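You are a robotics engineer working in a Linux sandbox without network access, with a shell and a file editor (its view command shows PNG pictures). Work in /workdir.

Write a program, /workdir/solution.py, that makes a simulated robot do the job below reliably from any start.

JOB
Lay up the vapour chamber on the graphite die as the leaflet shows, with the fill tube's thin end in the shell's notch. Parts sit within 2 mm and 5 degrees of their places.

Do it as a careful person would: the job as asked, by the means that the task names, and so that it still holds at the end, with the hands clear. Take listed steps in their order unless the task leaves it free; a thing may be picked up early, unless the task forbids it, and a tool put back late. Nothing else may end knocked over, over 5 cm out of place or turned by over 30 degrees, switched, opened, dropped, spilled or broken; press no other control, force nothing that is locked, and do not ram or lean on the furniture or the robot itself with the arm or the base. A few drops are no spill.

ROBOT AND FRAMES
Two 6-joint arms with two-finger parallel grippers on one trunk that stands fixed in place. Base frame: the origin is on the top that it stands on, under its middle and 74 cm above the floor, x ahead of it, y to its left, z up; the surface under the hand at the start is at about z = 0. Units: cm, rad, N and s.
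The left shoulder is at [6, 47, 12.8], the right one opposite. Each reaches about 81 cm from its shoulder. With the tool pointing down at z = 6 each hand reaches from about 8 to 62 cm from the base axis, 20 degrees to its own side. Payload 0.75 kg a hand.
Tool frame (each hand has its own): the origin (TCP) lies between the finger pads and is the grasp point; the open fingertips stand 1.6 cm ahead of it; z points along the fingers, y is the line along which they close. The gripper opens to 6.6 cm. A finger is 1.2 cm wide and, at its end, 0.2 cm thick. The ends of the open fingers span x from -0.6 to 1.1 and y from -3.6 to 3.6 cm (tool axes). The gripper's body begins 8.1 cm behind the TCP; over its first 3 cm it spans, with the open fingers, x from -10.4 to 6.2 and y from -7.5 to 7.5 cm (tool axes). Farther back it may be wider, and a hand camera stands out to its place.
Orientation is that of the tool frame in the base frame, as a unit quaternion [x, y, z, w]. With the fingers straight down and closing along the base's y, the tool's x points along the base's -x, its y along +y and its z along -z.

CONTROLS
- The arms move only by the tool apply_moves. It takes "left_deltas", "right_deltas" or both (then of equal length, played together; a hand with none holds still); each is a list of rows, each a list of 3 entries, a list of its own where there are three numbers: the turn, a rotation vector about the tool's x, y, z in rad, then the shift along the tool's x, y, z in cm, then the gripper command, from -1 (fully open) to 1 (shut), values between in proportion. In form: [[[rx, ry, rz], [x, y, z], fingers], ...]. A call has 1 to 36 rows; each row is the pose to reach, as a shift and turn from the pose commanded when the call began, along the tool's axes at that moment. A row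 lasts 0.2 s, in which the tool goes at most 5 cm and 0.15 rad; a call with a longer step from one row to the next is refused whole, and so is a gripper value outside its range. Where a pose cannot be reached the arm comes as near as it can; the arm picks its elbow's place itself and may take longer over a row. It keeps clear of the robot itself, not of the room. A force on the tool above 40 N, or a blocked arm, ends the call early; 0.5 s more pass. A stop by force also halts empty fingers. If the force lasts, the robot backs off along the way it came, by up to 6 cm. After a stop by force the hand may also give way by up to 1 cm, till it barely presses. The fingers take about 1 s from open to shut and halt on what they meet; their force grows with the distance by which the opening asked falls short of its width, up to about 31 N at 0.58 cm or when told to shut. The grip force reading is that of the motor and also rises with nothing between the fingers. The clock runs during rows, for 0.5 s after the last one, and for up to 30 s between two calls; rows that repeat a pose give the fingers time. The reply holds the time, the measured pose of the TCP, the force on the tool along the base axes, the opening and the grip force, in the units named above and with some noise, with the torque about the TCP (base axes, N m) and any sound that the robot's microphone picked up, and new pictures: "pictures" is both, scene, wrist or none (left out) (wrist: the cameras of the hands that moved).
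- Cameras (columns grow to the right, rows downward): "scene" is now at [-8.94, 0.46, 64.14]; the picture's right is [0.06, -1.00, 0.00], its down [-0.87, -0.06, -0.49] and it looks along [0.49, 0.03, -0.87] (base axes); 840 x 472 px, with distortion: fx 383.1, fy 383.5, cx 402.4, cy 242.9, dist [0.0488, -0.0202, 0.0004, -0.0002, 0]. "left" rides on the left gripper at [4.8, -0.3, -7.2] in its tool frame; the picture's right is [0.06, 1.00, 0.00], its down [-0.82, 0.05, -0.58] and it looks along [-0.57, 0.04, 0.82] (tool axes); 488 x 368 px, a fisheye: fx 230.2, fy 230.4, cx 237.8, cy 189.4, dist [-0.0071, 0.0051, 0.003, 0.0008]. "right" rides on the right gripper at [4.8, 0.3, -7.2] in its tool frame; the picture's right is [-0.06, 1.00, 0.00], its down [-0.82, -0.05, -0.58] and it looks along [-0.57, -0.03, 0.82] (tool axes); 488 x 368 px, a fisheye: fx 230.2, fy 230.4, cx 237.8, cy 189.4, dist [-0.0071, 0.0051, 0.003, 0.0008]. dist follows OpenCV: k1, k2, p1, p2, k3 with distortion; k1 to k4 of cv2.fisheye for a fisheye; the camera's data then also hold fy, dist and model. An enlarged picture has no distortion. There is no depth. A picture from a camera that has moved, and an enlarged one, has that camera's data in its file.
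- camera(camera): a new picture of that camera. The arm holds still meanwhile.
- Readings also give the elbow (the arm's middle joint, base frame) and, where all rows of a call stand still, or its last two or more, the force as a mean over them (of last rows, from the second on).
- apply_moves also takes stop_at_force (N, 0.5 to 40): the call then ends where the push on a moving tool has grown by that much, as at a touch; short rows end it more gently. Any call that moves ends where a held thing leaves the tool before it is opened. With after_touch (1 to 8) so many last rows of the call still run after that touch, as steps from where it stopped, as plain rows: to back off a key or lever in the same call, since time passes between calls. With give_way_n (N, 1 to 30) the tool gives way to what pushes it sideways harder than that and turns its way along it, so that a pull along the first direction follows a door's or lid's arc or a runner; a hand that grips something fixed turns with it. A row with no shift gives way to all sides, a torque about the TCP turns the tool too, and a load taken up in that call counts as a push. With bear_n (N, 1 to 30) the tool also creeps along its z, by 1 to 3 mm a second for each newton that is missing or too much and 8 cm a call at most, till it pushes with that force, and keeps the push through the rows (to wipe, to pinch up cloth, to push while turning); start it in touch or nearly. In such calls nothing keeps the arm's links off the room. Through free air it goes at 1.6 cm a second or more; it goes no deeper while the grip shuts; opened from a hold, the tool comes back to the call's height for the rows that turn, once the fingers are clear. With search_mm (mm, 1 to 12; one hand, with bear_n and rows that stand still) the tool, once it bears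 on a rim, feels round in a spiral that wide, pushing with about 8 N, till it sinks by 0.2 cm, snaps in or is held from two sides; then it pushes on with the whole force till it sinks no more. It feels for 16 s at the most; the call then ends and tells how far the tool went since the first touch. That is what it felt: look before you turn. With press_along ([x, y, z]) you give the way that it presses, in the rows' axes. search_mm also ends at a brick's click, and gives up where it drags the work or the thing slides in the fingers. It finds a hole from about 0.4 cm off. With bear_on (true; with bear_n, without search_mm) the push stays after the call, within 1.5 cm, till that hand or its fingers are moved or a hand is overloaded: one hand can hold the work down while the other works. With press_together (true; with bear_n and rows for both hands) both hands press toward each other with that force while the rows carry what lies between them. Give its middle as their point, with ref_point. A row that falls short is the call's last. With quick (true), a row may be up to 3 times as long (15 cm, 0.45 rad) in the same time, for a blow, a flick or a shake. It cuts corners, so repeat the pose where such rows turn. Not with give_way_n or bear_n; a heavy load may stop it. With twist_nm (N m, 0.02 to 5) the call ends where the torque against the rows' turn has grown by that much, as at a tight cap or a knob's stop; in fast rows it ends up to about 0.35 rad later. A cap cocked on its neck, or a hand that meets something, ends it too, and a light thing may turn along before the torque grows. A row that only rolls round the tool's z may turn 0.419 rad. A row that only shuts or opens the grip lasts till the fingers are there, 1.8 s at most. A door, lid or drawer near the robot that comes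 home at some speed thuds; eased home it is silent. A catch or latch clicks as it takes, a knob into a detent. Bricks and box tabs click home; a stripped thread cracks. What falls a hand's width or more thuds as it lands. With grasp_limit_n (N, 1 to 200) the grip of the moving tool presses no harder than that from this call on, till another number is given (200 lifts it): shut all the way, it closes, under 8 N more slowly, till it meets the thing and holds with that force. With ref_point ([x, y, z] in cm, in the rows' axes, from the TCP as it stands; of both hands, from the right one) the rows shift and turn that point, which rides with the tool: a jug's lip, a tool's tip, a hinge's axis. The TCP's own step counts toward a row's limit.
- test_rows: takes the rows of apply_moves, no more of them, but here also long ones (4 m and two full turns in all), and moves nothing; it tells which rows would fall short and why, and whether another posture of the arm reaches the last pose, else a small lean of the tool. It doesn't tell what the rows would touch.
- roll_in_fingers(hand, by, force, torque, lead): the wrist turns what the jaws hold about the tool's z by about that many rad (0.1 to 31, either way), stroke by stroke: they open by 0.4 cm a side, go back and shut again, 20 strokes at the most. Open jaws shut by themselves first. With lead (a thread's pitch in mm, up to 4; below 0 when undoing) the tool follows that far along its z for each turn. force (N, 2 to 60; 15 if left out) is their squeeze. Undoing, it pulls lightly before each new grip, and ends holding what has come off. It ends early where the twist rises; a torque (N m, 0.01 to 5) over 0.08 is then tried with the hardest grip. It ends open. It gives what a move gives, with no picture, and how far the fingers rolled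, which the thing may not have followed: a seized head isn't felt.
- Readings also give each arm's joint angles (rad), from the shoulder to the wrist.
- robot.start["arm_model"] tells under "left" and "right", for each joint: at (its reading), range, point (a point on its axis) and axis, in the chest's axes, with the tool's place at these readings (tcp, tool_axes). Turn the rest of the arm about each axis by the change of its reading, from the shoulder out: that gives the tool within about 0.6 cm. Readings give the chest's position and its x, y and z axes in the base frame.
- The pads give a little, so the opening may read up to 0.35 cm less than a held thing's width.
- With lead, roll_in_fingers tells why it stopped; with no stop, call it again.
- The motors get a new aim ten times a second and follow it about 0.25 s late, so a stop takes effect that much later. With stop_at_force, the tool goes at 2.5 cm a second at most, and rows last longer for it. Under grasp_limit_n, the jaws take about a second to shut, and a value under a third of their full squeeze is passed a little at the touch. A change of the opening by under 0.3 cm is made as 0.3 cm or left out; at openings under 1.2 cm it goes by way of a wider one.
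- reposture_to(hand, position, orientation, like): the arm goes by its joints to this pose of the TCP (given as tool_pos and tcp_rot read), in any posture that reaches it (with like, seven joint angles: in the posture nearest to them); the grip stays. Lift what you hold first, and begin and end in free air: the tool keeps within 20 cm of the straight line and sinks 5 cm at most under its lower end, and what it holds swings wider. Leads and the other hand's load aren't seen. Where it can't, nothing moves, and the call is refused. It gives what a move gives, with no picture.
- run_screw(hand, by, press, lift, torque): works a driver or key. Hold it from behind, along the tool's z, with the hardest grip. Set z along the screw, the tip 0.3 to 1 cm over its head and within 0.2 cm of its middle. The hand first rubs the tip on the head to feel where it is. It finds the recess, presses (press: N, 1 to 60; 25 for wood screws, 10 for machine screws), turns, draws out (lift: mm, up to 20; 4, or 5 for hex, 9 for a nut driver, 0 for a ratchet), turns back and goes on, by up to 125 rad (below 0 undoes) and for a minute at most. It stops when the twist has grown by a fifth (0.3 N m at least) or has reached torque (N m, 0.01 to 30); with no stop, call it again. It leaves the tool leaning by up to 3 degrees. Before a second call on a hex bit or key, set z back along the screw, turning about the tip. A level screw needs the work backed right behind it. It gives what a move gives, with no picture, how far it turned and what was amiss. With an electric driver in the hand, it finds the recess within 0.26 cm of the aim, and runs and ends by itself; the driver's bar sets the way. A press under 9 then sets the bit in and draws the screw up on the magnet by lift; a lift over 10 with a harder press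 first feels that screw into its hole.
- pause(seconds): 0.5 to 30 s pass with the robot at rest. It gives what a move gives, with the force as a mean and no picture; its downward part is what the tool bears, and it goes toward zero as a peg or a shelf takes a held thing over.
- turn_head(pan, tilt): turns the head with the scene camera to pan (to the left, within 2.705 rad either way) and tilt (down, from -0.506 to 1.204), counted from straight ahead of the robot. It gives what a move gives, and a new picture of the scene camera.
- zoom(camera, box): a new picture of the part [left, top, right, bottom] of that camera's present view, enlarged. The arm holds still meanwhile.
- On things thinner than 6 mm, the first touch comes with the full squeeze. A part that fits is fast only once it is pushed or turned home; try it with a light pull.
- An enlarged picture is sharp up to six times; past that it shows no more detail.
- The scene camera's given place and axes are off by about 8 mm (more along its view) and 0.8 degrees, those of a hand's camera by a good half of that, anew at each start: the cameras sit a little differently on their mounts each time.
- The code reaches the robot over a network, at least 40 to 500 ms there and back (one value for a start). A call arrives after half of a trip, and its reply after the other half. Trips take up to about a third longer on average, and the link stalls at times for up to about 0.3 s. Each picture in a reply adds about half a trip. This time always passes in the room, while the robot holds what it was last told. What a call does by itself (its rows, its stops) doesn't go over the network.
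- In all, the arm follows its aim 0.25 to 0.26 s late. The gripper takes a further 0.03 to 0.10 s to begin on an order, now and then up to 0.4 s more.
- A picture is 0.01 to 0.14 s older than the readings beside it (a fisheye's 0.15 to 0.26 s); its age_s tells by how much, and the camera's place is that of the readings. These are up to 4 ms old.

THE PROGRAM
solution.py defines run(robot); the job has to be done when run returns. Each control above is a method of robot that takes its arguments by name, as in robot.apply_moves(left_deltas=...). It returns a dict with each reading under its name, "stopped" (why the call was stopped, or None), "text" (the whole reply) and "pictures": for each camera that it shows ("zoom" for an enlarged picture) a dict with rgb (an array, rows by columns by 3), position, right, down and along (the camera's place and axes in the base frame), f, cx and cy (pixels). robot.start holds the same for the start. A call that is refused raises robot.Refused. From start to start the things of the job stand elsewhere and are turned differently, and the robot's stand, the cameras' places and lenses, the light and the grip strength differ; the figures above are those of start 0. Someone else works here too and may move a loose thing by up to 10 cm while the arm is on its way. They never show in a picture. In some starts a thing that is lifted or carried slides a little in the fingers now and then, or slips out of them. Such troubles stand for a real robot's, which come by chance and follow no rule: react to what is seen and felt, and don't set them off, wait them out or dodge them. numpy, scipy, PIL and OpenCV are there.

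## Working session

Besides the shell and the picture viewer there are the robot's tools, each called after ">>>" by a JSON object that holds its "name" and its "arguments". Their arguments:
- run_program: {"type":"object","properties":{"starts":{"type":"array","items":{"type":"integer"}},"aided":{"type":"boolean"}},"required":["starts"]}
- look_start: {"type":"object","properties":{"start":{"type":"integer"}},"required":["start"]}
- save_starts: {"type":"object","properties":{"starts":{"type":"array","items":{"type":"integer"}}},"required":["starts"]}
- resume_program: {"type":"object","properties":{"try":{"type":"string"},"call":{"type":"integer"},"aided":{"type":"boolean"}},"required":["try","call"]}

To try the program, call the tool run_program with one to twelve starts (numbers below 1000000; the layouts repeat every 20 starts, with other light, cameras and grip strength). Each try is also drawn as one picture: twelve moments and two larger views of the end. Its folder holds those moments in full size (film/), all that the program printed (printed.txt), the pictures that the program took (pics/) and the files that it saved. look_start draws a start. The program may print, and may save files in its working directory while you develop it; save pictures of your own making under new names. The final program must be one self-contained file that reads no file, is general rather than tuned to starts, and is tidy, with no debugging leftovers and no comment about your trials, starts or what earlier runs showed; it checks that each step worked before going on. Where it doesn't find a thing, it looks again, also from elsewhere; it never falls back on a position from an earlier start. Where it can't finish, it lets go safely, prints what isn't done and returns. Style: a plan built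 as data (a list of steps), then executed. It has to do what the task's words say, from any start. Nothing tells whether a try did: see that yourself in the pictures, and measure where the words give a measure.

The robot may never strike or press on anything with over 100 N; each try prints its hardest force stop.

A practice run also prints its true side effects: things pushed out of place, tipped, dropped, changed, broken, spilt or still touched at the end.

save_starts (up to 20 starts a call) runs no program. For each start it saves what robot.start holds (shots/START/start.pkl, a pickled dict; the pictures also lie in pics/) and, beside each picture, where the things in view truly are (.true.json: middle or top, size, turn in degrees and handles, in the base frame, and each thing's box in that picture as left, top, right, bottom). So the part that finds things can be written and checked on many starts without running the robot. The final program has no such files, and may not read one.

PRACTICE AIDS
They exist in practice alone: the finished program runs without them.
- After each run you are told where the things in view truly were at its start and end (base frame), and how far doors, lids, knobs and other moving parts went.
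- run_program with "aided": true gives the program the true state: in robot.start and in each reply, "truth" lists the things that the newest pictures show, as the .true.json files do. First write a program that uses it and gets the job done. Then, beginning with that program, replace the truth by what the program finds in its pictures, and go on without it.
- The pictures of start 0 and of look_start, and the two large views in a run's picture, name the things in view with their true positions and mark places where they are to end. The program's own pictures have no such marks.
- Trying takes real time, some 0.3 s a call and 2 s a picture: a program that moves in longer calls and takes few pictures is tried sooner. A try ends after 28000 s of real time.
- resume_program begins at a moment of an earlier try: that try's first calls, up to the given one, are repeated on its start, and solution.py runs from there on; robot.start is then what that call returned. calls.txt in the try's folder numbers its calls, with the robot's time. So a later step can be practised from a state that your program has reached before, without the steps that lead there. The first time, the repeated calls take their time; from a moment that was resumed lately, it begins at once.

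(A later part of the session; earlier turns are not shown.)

```bash
cd /workdir/dev; cat p0_head.py p1_shape.py p2_parts.py
```

```text
"""Lays up the vapour chamber on the graphite die, in the order of the leaflet.

Every part is located by fitting its edges in the camera pictures. The hand camera measures
where the hand truly is and how the part lies in the fingers; the arm is corrected until the
part stands over its place, and the result is checked before the next step. Units: cm, rad, N.
"""
from contextlib import suppress
from dataclasses import dataclass
from functools import partial
from itertools import product
from operator import itemgetter

import cv2
import numpy as np
from scipy.linalg import block_diag
from scipy.spatial import ConvexHull, KDTree
from scipy.spatial.transform import Rotation

UP = np.array([0.0, 0.0, 1.0])
BY_SCORE = itemgetter(0)


# ---------------------------------------------------------------- geometry

def turn(vector):
    return Rotation.from_rotvec(vector).as_matrix()


def turn_of(matrix):
    return Rotation.from_matrix(matrix).as_rotvec()


def pose(position=(0, 0, 0), rotation=None):
    result = np.eye(4)
    result[:3, 3] = position
    if rotation is not None:
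        result[:3, :3] = rotation
    return result


def flat(x, y, z, yaw):
    return pose((x, y, z), turn(UP * yaw))


def inverse(frame):
    return pose(-frame[:3, :3].T @ frame[:3, 3], frame[:3, :3].T)


def apply(frame, points):
    return np.asarray(points, float) @ frame[:3, :3].T + frame[:3, 3]


def nudge(frame, step):
    """The frame shifted by step[:3] and turned about its origin by step[3:], in outer axes."""
    return pose(frame[:3, 3] + step[:3], turn(step[3:]) @ frame[:3, :3])


def gap(frame, other):
    """The step that nudges other onto frame."""
    return np.r_[frame[:3, 3] - other[:3, 3], turn_of(frame[:3, :3] @ other[:3, :3].T)]


def lifted(frame, height):
    return pose(frame[:3, 3] + UP * height, frame[:3, :3])


def yaw_of(frame):
    return np.arctan2(frame[1, 0], frame[0, 0])


def tilt_of(frame):
    return np.arccos(np.clip(frame[2, 2], -1, 1))


def wrap(angle, period=2 * np.pi):
    return (angle + period / 2) % period - period / 2


def norm(vector, axis=None):
    return np.linalg.norm(vector, axis=axis)


def unit(vectors):
    return vectors / (np.linalg.norm(vectors, axis=-1, keepdims=True) + 1e-12)


def spread(shift, rise, tilt, yaw):
    """The covariance of a pose's step, from standard deviations."""
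    return np.diag(np.square([shift, shift, rise, tilt, tilt, yaw]))


# ---------------------------------------------------------------- shapes

class Shape:
    """A rigid thing: points on its edges, round flanks, and convex solids that hide edges."""

    PITCH = 0.06

    def __init__(self, halo=-0.012):
        self.points, self.tangents = np.zeros((0, 3)), np.zeros((0, 3))
        self.flanks, self.solids = [], []
        self.halo = halo

    def add(self, points, tangents):
        self.points = np.vstack([self.points, points])
        self.tangents = np.vstack([self.tangents, np.broadcast_to(tangents, points.shape)])

    @classmethod
    def along(cls, start, end):
        count = max(2, int(norm(end - start) / cls.PITCH + 0.37))
        return start + np.outer((np.arange(count) + 0.5) / count, end - start)

    def path(self, *corners):
        corners = np.array(corners, float)
        for start, end in zip(corners, corners[1:]):
            self.add(self.along(start, end), unit(end - start))

    def rectangle(self, xs, ys, z):
        self.path(*[(xs[i], ys[j], z) for i, j in ((0, 0), (1, 0), (1, 1), (0, 1), (0, 0))])

    @staticmethod
    def spokes(axis, count):
        first = unit(np.cross(axis, [1.0, 0.0, 0.0]))
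        angles = np.arange(count) * 2 * np.pi / count
        return np.outer(np.cos(angles), first) + np.outer(np.sin(angles), np.cross(axis, first))

    def circle(self, centre, radius, axis=UP):
        spokes = self.spokes(axis, max(16, int(2 * np.pi * radius / self.PITCH)))
        self.add(np.asarray(centre) + radius * spokes, np.cross(axis, spokes))

    def solid(self, corners, bores=()):
        """A convex solid; bores are upright holes (x, y, radius) through it."""
        corners = np.array(corners, float)
        planes = np.unique(ConvexHull(corners).equations.round(6), axis=0)
        self.solids.append((planes, bores, corners))

    def box(self, xs, ys, zs, bores=(), foot=True, edges=True):
        self.solid([(x, y, z) for x in xs for y in ys for z in zs], bores)
        if edges:
            for z in zs[0 if foot else 1:]:
                self.rectangle(xs, ys, z)
            for x in xs:
                for y in ys:
                    self.path((x, y, zs[0]), (x, y, zs[1]))

    def lathe(self, origin, profile, rims, axis=UP, bores=()):
        """A convex turned solid from (height, radius) pairs; rims tells which show an edge."""
        axis = np.asarray(axis, float)
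        rings = [(np.asarray(origin) + axis * height, radius) for height, radius in profile]
        self.solid(np.vstack([c + r * self.spokes(axis, 12) for c, r in rings]), bores)
        self.flanks += list(zip(rings, rings[1:]))
        for index in rims:
            self.circle(*rings[index], axis)

    def edges(self, eye):
        """Edge points and tangents, with the outlines of the round flanks as seen from eye."""
        points, tangents = [self.points], [self.tangents]
        for (start, r0), (end, r1) in self.flanks:
            axis, length = unit(end - start), norm(end - start)
            height = (eye - start) @ axis
            toward = eye - start - axis * height
            cosine = (r0 + (r1 - r0) * height / length) / (norm(toward) + 1e-9)
            if abs(cosine) < 0.9:
                for sine in np.array([-1, 1]) * np.sqrt(1 - cosine ** 2):
                    spoke = cosine * unit(toward) + sine * np.cross(axis, unit(toward))
                    a, b = start + r0 * spoke, end + r1 * spoke
                    points.append(self.along(a, b))
                    tangents.append(np.broadcast_to(unit(b - a), points[-1].shape))
        return np.vstack(points), np.vstack(tangents)

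    def hides(self, points, eye, margin):
        """Which points are hidden from eye by the solids, grown by margin."""
        hidden = np.zeros(len(points), bool)
        rays = eye - points
        for planes, bores, _ in self.solids:
            slope = rays @ planes[:, :3].T
            slope[np.abs(slope) < 1e-9] = 1e-9
            cut = (margin - planes[:, 3] - points @ planes[:, :3].T) / slope
            enter = np.where(slope < 0, cut, 0).max(axis=1).clip(0)
            leave = np.where(slope > 0, cut, 1).min(axis=1).clip(None, 1)
            hit = enter < leave
            for x, y, radius in bores:
                ends = [points[:, :2] + rays[:, :2] * t[:, None] - (x, y) for t in (enter, leave)]
                hit &= np.maximum(norm(ends[0], 1), norm(ends[1], 1)) > radius - margin
            hidden |= hit
        return hidden

    def distance(self, points):
        """How near the points come to the solids; below zero if one lies inside."""
        return min((points @ planes[:, :3].T + planes[:, 3]).max(axis=1).min()
                   for planes, _, _ in self.solids)

    def corners(self):
        return np.vstack([corners for _, _, corners in self.solids])


# ---------------------------------------------------------------- the things of the job
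# Frames: x along the length, z up from the underside. The die's origin lies on the bench between
# its pins, with the forks toward -y; the tube lies along y, about its axis, thin end toward +y.

PIN_X, POST_X, NOTCH_X = 5.4, 2.8, 2.6
DIE_TOP, BED_TOP, PIN_TOP, FORK_TOP = 1.75, 3.4, 6.84, 4.32
FLOOR, RIM, POST_TOP = 0.2, 0.8, 1.05
WICK_H, RING_H, SHEET_H, BLOCK_H, PEG_TOP, WEIGHT_H = 0.2, 0.4, 0.25, 1.6, 3.0, 2.6
TUBE_R, TUBE_Y, TUBE_Z = 0.4, -5.01, 3.92
RACK_TOP = 1.8
SIDES = (-1, 1)
POSTS = [k * POST_X for k in (-1, 0, 1)]
PIN_HOLES = [(k * PIN_X, 0.3) for k in SIDES]


def die_shape():
    shape = Shape()
    shape.box((-8.48, 8.48), (-9.18, 4.18), (0, DIE_TOP))
    shape.box((-6.2, 6.2), (-1.88, 1.88), (DIE_TOP, BED_TOP))
    for k in SIDES:
        shape.lathe((k * PIN_X, 0, 0), [(BED_TOP, 0.255), (PIN_TOP - 0.25, 0.255), (PIN_TOP, 0.1)],
                    rims=[0, 2])
        shape.box((k * 8.13, k * 10.5), (-3.48, -1.52), (DIE_TOP, 2.17), foot=False)
        shape.box((k * 8.5, k * 10.5), (-3.48, -1.52), (0, DIE_TOP), edges=False)
        shape.path(*[(k * 9.6 + 0.565 * np.sin(a), -2.5 + 0.565 * np.cos(a), 2.61)
                     for a in np.arange(7) * np.pi / 3])
    saddle = TUBE_Z - TUBE_R
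    prong = [(0.44, saddle), (0.44, 4.03), (0.69, FORK_TOP), (1.0, FORK_TOP), (1.0, saddle)]
    for ys in ((-3.9, -3.3), (-7.5, -6.9)):
        shape.box((NOTCH_X - 1, NOTCH_X + 1), ys, (DIE_TOP, saddle), edges=False)
        for k in SIDES:
            shape.solid([(NOTCH_X + k * x, y, z) for y in ys for x, z in prong])
            shape.rectangle((NOTCH_X + k * 0.69, NOTCH_X + k), ys, FORK_TOP)
            for y in ys:
                shape.path((NOTCH_X + k, y, DIE_TOP), (NOTCH_X + k, y, FORK_TOP))
    shape.box((NOTCH_X - 1, NOTCH_X + 1), (-8.59, -8.0), (DIE_TOP, 4.08), foot=False)
    return shape


def shell_shape():
    shape = Shape()
    length, width, cavity = (-6.2, 6.2), (-2.6, 2.6), ((-4.6, 4.6), (-2.2, 2.2))
    shape.box(cavity[0], width, (0, FLOOR), edges=False)
    for k in SIDES:
        shape.box((k * 4.6, k * 6.2), width, (0, RIM), [(k * PIN_X, 0, 0.4)], edges=False)
        shape.box(cavity[0], (k * 2.2, k * 2.6), (0, RIM), edges=False)
        shape.circle((k * PIN_X, 0, RIM), 0.395)
        shape.circle((k * PIN_X, 0, RIM - 0.1), 0.29)
        x = NOTCH_X + k * 0.325
        for end, y in ((6.2, 2.6), (4.6, 2.2)):
            shape.path((NOTCH_X, -y, FLOOR), (x, -y, FLOOR), (x, -y, RIM), (k * end, -y, RIM),
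                       (k * end, y, RIM), (0, y, RIM))
        shape.path((x, -2.2, RIM), (x, -2.6, RIM))
        for y in width:
            shape.path((k * 6.2, y, 0), (k * 6.2, y, RIM))
    shape.rectangle(length, width, 0)
    shape.rectangle(*cavity, FLOOR)
    for x in POSTS:
        shape.lathe((x, 0, 0), [(FLOOR, 0.25), (POST_TOP - 0.18, 0.25), (POST_TOP, 0.13)],
                    rims=[0, 2])
    return shape


def plate_shape(length, width, height, holes, chamfer=0.0):
    shape = Shape()
    shape.box((-length / 2, length / 2), (-width / 2, width / 2), (0, height),
              [(x, 0, radius + chamfer) for x, radius in holes])
    for x, radius in holes:
        shape.circle((x, 0, height), radius + chamfer)
        shape.circle((x, 0, height - chamfer if chamfer else 0), radius)
    return shape


def ribbed_board_shape():
    shape = plate_shape(14.38, 24.96, 0.72, [])
    for x, y in product((-3.82, 3.82), (-8.52, 0, 8.52)):
        shape.box((x - 0.4, x + 0.4), (y - 1.55, y + 1.55), (0, RACK_TOP), edges=False)
    return shape


def pegged_board_shape():
    shape = plate_shape(14, 9.96, 0.68, [])
    for x in (-4.53, 0, 4.53):
        shape.solid(0.5 * np.vstack([Shape.spokes(UP, 8)] * 2) + (x, -2.62, 0)
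                    + np.repeat([0, RACK_TOP], 8)[:, None] * UP)
    for y in (0.15, 4.0):
        shape.box((-3.2, -1.4), (y - 0.28, y + 0.28), (0.68, RACK_TOP), foot=False)
    return shape


def block_shape():
    shape = plate_shape(12.8, 4.6, BLOCK_H, PIN_HOLES, 0.1)
    shape.lathe((0, 0, 0), [(BLOCK_H, 0.4), (PEG_TOP - 0.3, 0.4), (PEG_TOP, 0.2)], rims=[0, 2])
    return shape


def ring_shape(radius, height, bore, chamfer):
    shape = Shape()
    shape.lathe((0, 0, 0), [(0, radius), (height, radius)], [0, 1], bores=[(0, 0, bore + chamfer)])
    shape.circle((0, 0, height), bore + chamfer)
    shape.circle((0, 0, height - chamfer), bore)
    return shape


def tube_shape():
    shape = Shape()
    shape.lathe((0, 0, 0), [(-2.85, TUBE_R), (1.85, TUBE_R), (2.15, 0.243)], [0], axis=(0, 1, 0))
    shape.lathe((0, 0, 0), [(2.15, 0.243), (2.85, 0.243)], [1], axis=(0, 1, 0))
    return shape


def finger_corner(opening, side, front, outer, up):
    """A point on a finger's edge, in the tool's axes about the middle between the fingertips."""
    x = 0.5 + 0.193 * up if front else -0.5 - 0.368 * up
    y = opening / 2 - 0.008 + (0.167 + 0.463 * up if outer else 0.107 * up)
    return x, side * y, -up


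def finger_points(opening, heights):
    return np.array([finger_corner(opening, side, front, outer, up)
                     for side in SIDES for front in (0, 1) for outer in (0, 1) for up in heights])


def jaws_shape(opening):
    shape = Shape(halo=0.06)
    for side in SIDES:
        corner = partial(finger_corner, opening, side)
        shape.solid([corner(f, o, up) for f in (0, 1) for o in (0, 1) for up in (0, 5)])
        shape.path(corner(1, 1, 3), corner(1, 1, 0), corner(1, 0, 0), corner(0, 0, 0),
                   corner(0, 0, 3))
        shape.path(corner(1, 0, 0), corner(1, 0, 3))
        shape.solid([(x, side * (opening / 2 + y), z) for x in (-3.2, 2.6) for y in (0.4, 2.7)
                     for z in (-5, -9.7)])
    return shape


@dataclass
class Kind:
    """How a sort of thing looks, and how it is held."""
    shape: Shape
    colour: str
    size: tuple                 # its footprint
    top: float                  # the height of its upper face
    period: float = np.pi       # its symmetry about z; 0 if it is round
    rest: float = 0.0           # the height at which it lies ready
    grip: tuple = (0, 0, 0)     # where the fingertips take it
    squeeze: float = 0.0
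    mass: float = 0.0
    middle: tuple = (0, 0, 0)   # the middle of its footprint
    mark_x: float = 0.0         # where along its length it shows which way round it lies

    @property
    def width(self):
        return min(self.size)


KINDS = {
    "die": Kind(die_shape(), "dark", (17, 13.4), DIE_TOP, 2 * np.pi, middle=(0, -2.5, 0)),
    "ribbed board": Kind(ribbed_board_shape(), "plain", (14.4, 25), 0.72),
    "pegged board": Kind(pegged_board_shape(), "plain", (14, 10), 0.68, 2 * np.pi),
    "shell": Kind(shell_shape(), "copper", (12.4, 5.2), RIM, 2 * np.pi, RACK_TOP,
                  grip=(0, 0, 0.05), squeeze=25, mass=0.3, mark_x=NOTCH_X),
    "sheet": Kind(plate_shape(12.4, 5.2, SHEET_H, [(x, 0.345) for x in POSTS] + PIN_HOLES),
                  "copper", (12.4, 5.2), SHEET_H, np.pi, RACK_TOP,
                  grip=(0, 0, -0.14), squeeze=15, mass=0.14),
    "wick": Kind(plate_shape(8.9, 4.0, WICK_H, [(x, 0.335) for x in POSTS]),
                 "copper", (8.9, 4.0), WICK_H, np.pi, RACK_TOP,
                 grip=(0, 0, -0.12), squeeze=10, mass=0.03),
    "block": Kind(block_shape(), "dark", (12.8, 4.6), BLOCK_H,
                  grip=(0, 0, 0.6), squeeze=25, mass=0.17),
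    "weight": Kind(ring_shape(2.5, WEIGHT_H, 0.455, 0.15), "metal", (5, 5), WEIGHT_H, 0,
                   grip=(0, 0, 1.2), squeeze=30, mass=0.39),
    "ring": Kind(ring_shape(0.798, RING_H, 0.3, 0.08), "copper", (1.6, 1.6), RING_H, 0, RACK_TOP,
                 grip=(0, 0, -0.12), squeeze=10),
    "tube": Kind(tube_shape(), "copper", (0.8, 5.7), 0, 2 * np.pi, RACK_TOP + TUBE_R,
                 grip=(0, -0.35, -0.45), squeeze=12),
}
```

```bash
cd /workdir/dev; cat p3_vision.py p4_detect.py
```

```text
# ---------------------------------------------------------------- edge fitting

SEEN = 0.3      # the share of a thing's edges that a picture has to bear out


class Body:
    """Something with a pose in the world: a part, a fixture, a finger or a camera."""

    def __init__(self, name, shape=None, frame=None):
        self.name, self.shape, self.frame = name, shape, frame

    @property
    def position(self):
        return self.frame[:3, 3]


class View:
    """One picture, with the lens that took it and the body of its camera."""

    WAYS = 8

    def __init__(self, picture, camera):
        self.camera, self.rgb = camera, picture["rgb"]
        self.height, self.width = self.rgb.shape[:2]
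        self.focal = np.array([picture["f"], picture.get("fy", picture["f"])])
        self.centre = np.array([picture["cx"], picture["cy"]])
        self.fisheye = picture.get("model") == "fisheye"
        self.dist = picture.get("dist")
        self.tone = cv2.GaussianBlur(np.sqrt(self.rgb.astype(np.float32) + 8), (0, 0), 0.7)
        self.levels = {}

    @staticmethod
    def stated_frame(picture):
        axes = np.array([picture["right"], picture["down"], picture["along"]]).T
        return pose(picture["position"], Rotation.from_matrix(axes).as_matrix())

    def lens(self, local):
        """Pixels of points given in the camera's axes."""
        side, depth = local[..., :2], local[..., 2:]
        if self.fisheye:
            radius = norm(side, -1)[..., None] + 1e-9
            angle = np.arctan2(radius, depth)
            plane = side * angle * np.polyval([*self.dist[::-1], 1], angle ** 2) / radius
        else:
            plane = side / np.maximum(depth, 1e-3)
            if self.dist is not None:
                k1, k2, p1, p2, k3 = self.dist
                square = (plane ** 2).sum(axis=-1, keepdims=True).clip(0, 3)
                skew = 2 * (plane @ [p2, p1])[..., None] * plane + square * [p2, p1]
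                plane = plane * np.polyval([k3, k2, k1, 1], square) + skew
        return plane * self.focal + self.centre

    def pixels(self, points):
        return self.lens(apply(inverse(self.camera.frame), points))

    def inside(self, pixels, border=4):
        within = ((pixels > border) & (pixels < (self.width - border, self.height - border)))
        lit = norm((pixels - self.centre) / self.focal, -1) < (1.05 if self.fisheye else 9)
        return within.all(axis=-1) & lit

    def sample(self, pixels, image=None):
        pixels = pixels.astype(np.float32)
        return cv2.remap(self.tone if image is None else image, pixels[..., 0], pixels[..., 1],
                         cv2.INTER_LINEAR, borderMode=cv2.BORDER_REPLICATE)

    def edge_maps(self, blur):
        """For each direction of an edge's normal, how near an edge of that direction is."""
        if 0 not in self.levels:
            self.levels[0] = directed_edges(self.tone, self.WAYS)
        if blur not in self.levels:
            self.levels[blur] = np.array([
                cv2.GaussianBlur(cv2.dilate(m, disc(blur)), (0, 0), blur / 2) for m in self.levels[0]])
        return self.levels[blur]


def disc(width):
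    return cv2.getStructuringElement(cv2.MORPH_ELLIPSE, (int(width) | 1,) * 2)


def directed_edges(tone, ways):
    gx, gy = (cv2.Sobel(tone, cv2.CV_32F, *order, scale=1 / 8) for order in ((1, 0), (0, 1)))
    xx, xy, yy = (cv2.blur(p.mean(axis=2), (3, 3)) for p in (gx * gx, gx * gy, gy * gy))
    power = np.hypot(xx - yy, 2 * xy)
    strength = np.sqrt(power)
    strength = (strength / (strength + 0.25)) ** 2
    doubled = np.arctan2(2 * xy, xx - yy)
    return np.array([strength * np.cos(doubled - 2 * np.pi * k / ways).clip(0) ** 2
                     for k in range(ways)], np.float32)


class Trace:
    """The edges of one body that one view should show."""

    SPACING = 3.0

    def __init__(self, view, body, others):
        self.view, self.body = view, body
        eye = view.camera.position
        points, tangents = body.shape.edges(apply(inverse(body.frame), eye))
        self.points, self.tangents = points, tangents
        pixels, normals, stretch = self.project()
        count = np.floor(np.cumsum(stretch * Shape.PITCH / self.SPACING))
        keep = np.flatnonzero((np.diff(count, prepend=-1) > 0) & view.inside(pixels))
        for other in [body] + [o for o in others if o is not body]:
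            back = inverse(other.frame)
            seen = ~other.shape.hides(apply(back @ body.frame, points[keep]), apply(back, eye),
                                      -0.012 if other is body else other.shape.halo)
            keep = keep[seen]
        self.points, self.tangents = points[keep], tangents[keep]
        self.targets = self.weights = self.misses = None

    def project(self):
        """Pixels, their edge normals, and the pixels per centimetre along the edge."""
        frame = inverse(self.view.camera.frame) @ self.body.frame
        pixels = self.view.lens(apply(frame, self.points))
        ahead = (self.view.lens(apply(frame, self.points + 1e-3 * self.tangents)) - pixels) / 1e-3
        return pixels, unit(ahead)[:, ::-1] * [1, -1], norm(ahead, 1)

    def slopes(self, normals):
        """How each point moves along its normal with a step of the body or of the camera."""
        points = apply(self.body.frame, self.points)
        pixels = self.view.pixels(points)
        shift = np.stack([((self.view.pixels(points + 1e-4 * e) - pixels) * normals).sum(axis=1)
                          for e in np.eye(3)], axis=1) / 1e-4
        camera = self.view.camera
        return {self.body: np.c_[shift, np.cross(points - self.body.position, shift)],
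                camera: -np.c_[shift, np.cross(points - camera.position, shift)]}

    def match(self, reach):
        """Finds the picture's edge nearest to each point, within reach pixels."""
        pixels, normals, _ = self.project()
        offsets = np.arange(-np.ceil(reach) - 2, np.ceil(reach) + 2.1, 0.5)
        lines = pixels[:, None] + offsets[:, None] * normals[:, None]
        sideways = normals[:, None, ::-1] * [1, -1]
        strips = [self.view.sample(lines + k * sideways) for k in (-1.2, 0, 1.2)]
        strip = sum(strips) / 3
        across = np.sqrt(((strip[:, 3:] - strip[:, :-3]) ** 2).mean(axis=2)) / 1.5
        askew = np.sqrt(((strips[2] - strips[0]) ** 2).mean(axis=2))[:, 2:-2] / 2.4
        before, peak, after = across[:, :-2], across[:, 1:-1], across[:, 2:]
        where = (offsets[2:-3] + 0.25
                 + 0.25 * (before - after) / np.minimum(before - 2 * peak + after, -1e-6))
        clear = (peak >= before) & (peak > after) & (askew[:, :-1] < 0.8 * peak)
        trust = np.where(clear, (peak / (peak + 0.12)) ** 2 * (peak > 0.06), 0)
        best = (trust * np.exp(-(where / reach) ** 2)).argmax(axis=1)
        rows = np.arange(len(best))
        self.misses = np.where(trust[rows, best] > 0, where[rows, best], 99).clip(-99, 99)
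        self.weights = trust[rows, best] * (np.abs(self.misses) < reach + 1)
        self.targets = pixels + self.misses[:, None] * normals
        # An edge of the picture belongs to the nearest of the model's parallel edges only.
        near = KDTree(pixels).query(self.targets, k=min(5, len(pixels)))[1]
        apart = self.targets[:, None] - pixels[near]
        rival = np.abs((apart * normals[near]).sum(axis=2))
        abreast = norm(apart, 2) ** 2 - rival ** 2 < self.SPACING ** 2 / 2
        parallel = np.abs((normals[:, None] * normals[near]).sum(axis=2)) > 0.9
        self.weights[(abreast & parallel & (rival < np.abs(self.misses)[:, None] - 0.4)).any(1)] = 0

    def support(self, within=1.2):
        """For each point, how surely it lies on an edge of the picture."""
        return self.weights * np.exp(-(self.misses / within) ** 2 / 2)


def traces_of(views, bodies, others):
    traces = [Trace(view, body, others) for view in views for body in bodies]
    return [trace for trace in traces if len(trace.points) > 2]


def refine(traces, priors, reaches=(3, 2, 1.5, 1.5)):
    """Moves the bodies in priors, {body: (frame, covariance)}, until the traces lie on edges.

    Returns the covariance of their steps, in the order of priors.
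    """
    slots = {body: slice(6 * i, 6 * i + 6) for i, body in enumerate(priors)}
    stiffness = block_diag(*[np.linalg.inv(doubt) for _, doubt in priors.values()])
    for reach in reaches:
        for trace in traces:
            trace.match(reach)
        for _ in range(3):
            matrix = stiffness.copy()
            pull = stiffness @ np.concatenate([gap(frame, body.frame)
                                               for body, (frame, _) in priors.items()])
            for trace in traces:
                pixels, normals, _ = trace.project()
                trace.misses = ((trace.targets - pixels) * normals).sum(axis=1)
                weights = trace.weights / (1 + (trace.misses / (0.35 * reach)) ** 2) ** 2
                slopes = np.zeros((len(pixels), len(pull)))
                for body, block in trace.slopes(normals).items():
                    if body in slots:
                        slopes[:, slots[body]] = block
                matrix += (slopes.T * weights) @ slopes
                pull += slopes.T @ (weights * trace.misses)
            step = np.linalg.solve(matrix, pull)
            for body, slot in slots.items():
                body.frame = nudge(body.frame, step[slot])
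    return np.linalg.inv(matrix)


def search(traces, body, doubt, count=500):
    """Moves body (a thing or a camera) to the best edge match that its covariance allows."""
    if not traces:
        return
    firmness = np.linalg.inv(doubt)
    random = np.random.default_rng(0)
    total = sum(len(trace.points) for trace in traces)
    stride = max(1, total // 250)
    stiffness, jobs = np.zeros((6, 6)), []
    for trace in traces:
        _, normals, _ = trace.project()
        slopes = trace.slopes(normals)[body]
        stiffness += slopes.T @ slopes / total
        ways = np.round(np.arctan2(normals[:, 1], normals[:, 0]) / np.pi * View.WAYS)
        jobs.append((trace.view, apply(trace.body.frame, trace.points[::stride]),
                     ways[::stride].astype(int) % View.WAYS))

    def scores(steps, blur):
        turns, result = turn(steps[:, 3:]), 0
        for view, points, ways in jobs:
            if view.camera is body:
                moved = (points - body.position - steps[:, None, :3]) @ turns
            else:
                moved = (points - body.position) @ turns.transpose(0, 2, 1) + steps[:, None, :3]
            u, v = view.pixels(moved + body.position).round().astype(int).transpose(2, 0, 1)
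            maps = view.edge_maps(blur)
            result += maps[ways, v.clip(0, view.height - 1), u.clip(0, view.width - 1)].sum(axis=1)
        return result * stride / total - 0.003 * ((steps @ firmness) * steps).sum(axis=1)

    scatter = np.sqrt(np.trace(stiffness @ doubt))
    steps = random.normal(size=(3 * count, 6)) @ np.linalg.cholesky(doubt).T
    steps[0] = 0
    for blur in [b for b in (24, 12, 6) if b < scatter] + [3, 1.5]:
        jitter = np.linalg.cholesky(np.linalg.inv(stiffness * (2 / blur) ** 2 + 6 * firmness))
        for _ in range(3):
            best = steps[np.argsort(-scores(steps, blur))[:count // 20]]
            offspring = np.repeat(best, 19, axis=0)
            steps = np.vstack([best, offspring + random.normal(size=offspring.shape) @ jitter.T])
    body.frame = nudge(body.frame, steps[scores(steps, 1.5).argmax()])


def agreement(traces):
    """The share of the traced edges that the pictures bear out."""
    count = sum(len(trace.points) for trace in traces)
    return sum(trace.support().sum() for trace in traces) / count if count else 0.0


def matched(view, bodies, others):
    traces = traces_of([view], bodies, others)
    for trace in traces:
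        trace.match(2)
    return traces


def evidence(view, body, others):
    """How much better the picture is explained with the body than without; below zero if worse.

    Edges of the picture that other things explain do not count for the body.
    """
    others = [other for other in others if other is not body]
    own, size = matched(view, [body], others), len(Trace(view, body, []).points)
    if not own or size < 20:
        return -1.0
    before, after = matched(view, others, others), matched(view, others, others + [body])
    claimed = np.vstack([(-99, -99)] + [trace.targets[trace.support() > SEEN] for trace in after])
    apart = own[0].targets - claimed[KDTree(claimed).query(own[0].targets)[1]]
    fresh = (norm(apart, 1) > 5) | (np.abs((apart * own[0].project()[1]).sum(axis=1)) > 1)
    merits = [sum((trace.support() - SEEN).sum() for trace in traces) for traces in (after, before)]
    return ((own[0].support() - SEEN)[fresh].sum() + merits[0] - merits[1]) / size


def fit(views, body, others, doubt, reaches=(3, 2, 1.5, 1.5)):
    """Fits one thing to the pictures, starting from its present pose; returns the agreement."""
    start = body.frame
    search(traces_of(views, [body], others), body, doubt)
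    refine(traces_of(views, [body], others), {body: (start, doubt)}, reaches[:2])
    traces = traces_of(views, [body], others)
    refine(traces, {body: (start, doubt)}, reaches[2:])
    return agreement(traces)


# ---------------------------------------------------------------- finding things

BENCH_AREA = ((-12, 68), (-58, 58))


def colour_maps(rgb, bench):
    """How much each pixel looks like each material, given the colour of the blue bench."""
    light = np.log(rgb.astype(np.float32) + 12) - np.log(bench + 12).astype(np.float32)
    warmth, brightness = light[..., 0] - light[..., 2], light[..., 1]

    def ramp(value, low, high):
        return ((value - low) / (high - low)).clip(0, 1)

    copper, plain = ramp(warmth, 0.65, 0.95), ramp(warmth, 0.12, 0.32)
    dark = ramp(brightness, -0.25, -0.55) * plain * (1 - copper)
    return {"copper": copper, "plain": plain, "dark": dark, "metal": plain * (1 - copper)}


def grid(area, cell, height=0.0):
    """Level points over an area, ((x, x), (y, y)), in rows along x."""
    return np.stack(np.meshgrid(*[np.arange(*span, cell) for span in area], [height]), -1)[:, :, 0]


def bench_colour(view):
    """The median colour of the bench in front of the robot."""
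    pixels = view.pixels(grid(((0, 45), (-35, 35)), 1))
    colours = view.sample(pixels, view.rgb).reshape(-1, 3).astype(float)
    blueness = (colours[:, 2] + 12) / (colours[:, 0] + 12)
    return np.median(colours[blueness >= np.median(blueness)], axis=0)


def outline(kind, count=40):
    """Points round a thing's footprint, their outward normals, and the side each lies on."""
    half, rows = np.array(kind.size) / 2, []
    if not kind.period:
        normals = Shape.spokes(UP, count)[:, :2]
        return half * normals, normals, np.arange(count) * 4 // count
    for axis in (0, 1):
        number = max(2, round(count / 2 * half[1 - axis] / half.sum()))
        for side in SIDES:
            for share in np.linspace(-1, 1, number) * (1 - 1 / number):
                rows.append((np.roll([side * half[axis], share * half[1 - axis]], axis),
                             np.roll([side, 0], axis), 2 * axis + (side > 0)))
    return [np.array(column) for column in zip(*rows)]


def candidates(view, kind, height, bench, area, cell, most=5):
    """Likely level poses of a thing at this height, best first, from a top view of the area."""
    spots = grid(area, cell, height + kind.top)
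    pixels = view.pixels(spots)
    seen = view.inside(pixels, 1).astype(np.float32)
    colour = colour_maps(view.sample(pixels, view.rgb), bench)[kind.colour] * seen
    slack = np.ones((1 + 2 * round(0.015 * max(kind.size) / cell),) * 2)
    edges = [cv2.blur(cv2.dilate(m * seen, slack), (3, 3))
             for m in directed_edges(view.sample(pixels), View.WAYS)]
    rim = int((norm(kind.size) / 2 + 1) / cell) + 2
    colour, *edges = (np.pad(m, rim) for m in [cv2.blur(colour, (3, 3)), *edges])
    points, normals, sides = outline(kind)
    depth = min(0.6, kind.width / 4)

    def shifted(image, offset):
        u, v = np.round(offset / cell).astype(int) + rim
        return image[v:v + seen.shape[0], u:u + seen.shape[1]]

    best, best_yaw = np.zeros(seen.shape, np.float32), np.zeros(seen.shape)
    turns = int(np.clip(6 * max(kind.size), 45, 90)) if kind.period else 1
    for yaw in np.arange(turns) * np.pi / turns:
        spin = turn(UP * yaw)[:2, :2].T
        sums = np.zeros((4, *seen.shape), np.float32)
        for point, normal, side in zip(points @ spin, normals @ spin, sides):
            way = round(np.arctan2(normal[1], normal[0]) / np.pi * View.WAYS) % View.WAYS
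            contrast = shifted(colour, point - depth * normal) - shifted(colour, point + normal / 2)
            sums[side] += shifted(edges[way], point) + 0.5 * contrast
        means = sums / np.bincount(sides).astype(np.float32)[:, None, None]
        score = means.clip(0.1).prod(axis=0) ** 0.25
        best_yaw[score > best] = yaw
        best = np.maximum(best, score)
    found = []
    for _ in range(most):
        v, u = np.unravel_index(best.argmax(), best.shape)
        found.append((float(best[v, u]), flat(*spots[v, u, :2], height, best_yaw[v, u])))
        cv2.circle(best, (int(u), int(v)), int(max(1.5, kind.width / 2) / cell), 0, -1)
    return found


class Ground:
    """The bench from above as first seen, and where foreign things such as the leaflet stand."""

    CELL = 0.4

    def __init__(self, view, colour, things):
        self.eye, self.corner = view.camera.position, np.array(BENCH_AREA)[:, 0]
        self.pixels = view.pixels(grid(BENCH_AREA, self.CELL))
        self.tone = view.sample(self.pixels)
        plain = colour_maps(view.sample(self.pixels, view.rgb), colour)["plain"]
        foreign = np.uint8(plain > 0.8)
        for corners in (thing.extent() for thing in things):
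            behind = self.eye + (corners - self.eye) * self.eye[2] / (self.eye[2] - corners[:, 2:])
            cv2.fillConvexPoly(foreign, cv2.convexHull(self.cells(behind)), 0)
        self.foreign = cv2.morphologyEx(foreign, cv2.MORPH_OPEN, disc(6.5 / self.CELL))

    def cells(self, points):
        cells = ((np.asarray(points)[:, :2] - self.corner) / self.CELL).round()
        return cells.clip(0, np.array(self.pixels.shape[1::-1]) - 1).astype(np.int32)

    def clutter(self, points):
        """The share of these points that lie over something foreign."""
        u, v = self.cells(points).T
        return self.foreign[v, u].mean()

    def changes(self, view):
        """The areas that look different in this later view."""
        differs = np.uint8(norm(view.sample(self.pixels) - self.tone, -1) > 2.2)
        differs[cv2.dilate(self.foreign, disc(3)) > 0] = 0
        differs = cv2.dilate(cv2.morphologyEx(differs, cv2.MORPH_OPEN, np.ones((1, 2))), disc(9))
        return [self.corner[:, None] + self.CELL * np.array([[u, u + wide], [v, v + high]])
                for u, v, wide, high, _ in cv2.connectedComponentsWithStats(differs)[2][1:]]

    def raised(self, area, height):
        """The area at this height that hides this area of the bench."""
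        return area + (self.eye[:2, None] - area) * height / self.eye[2]
```

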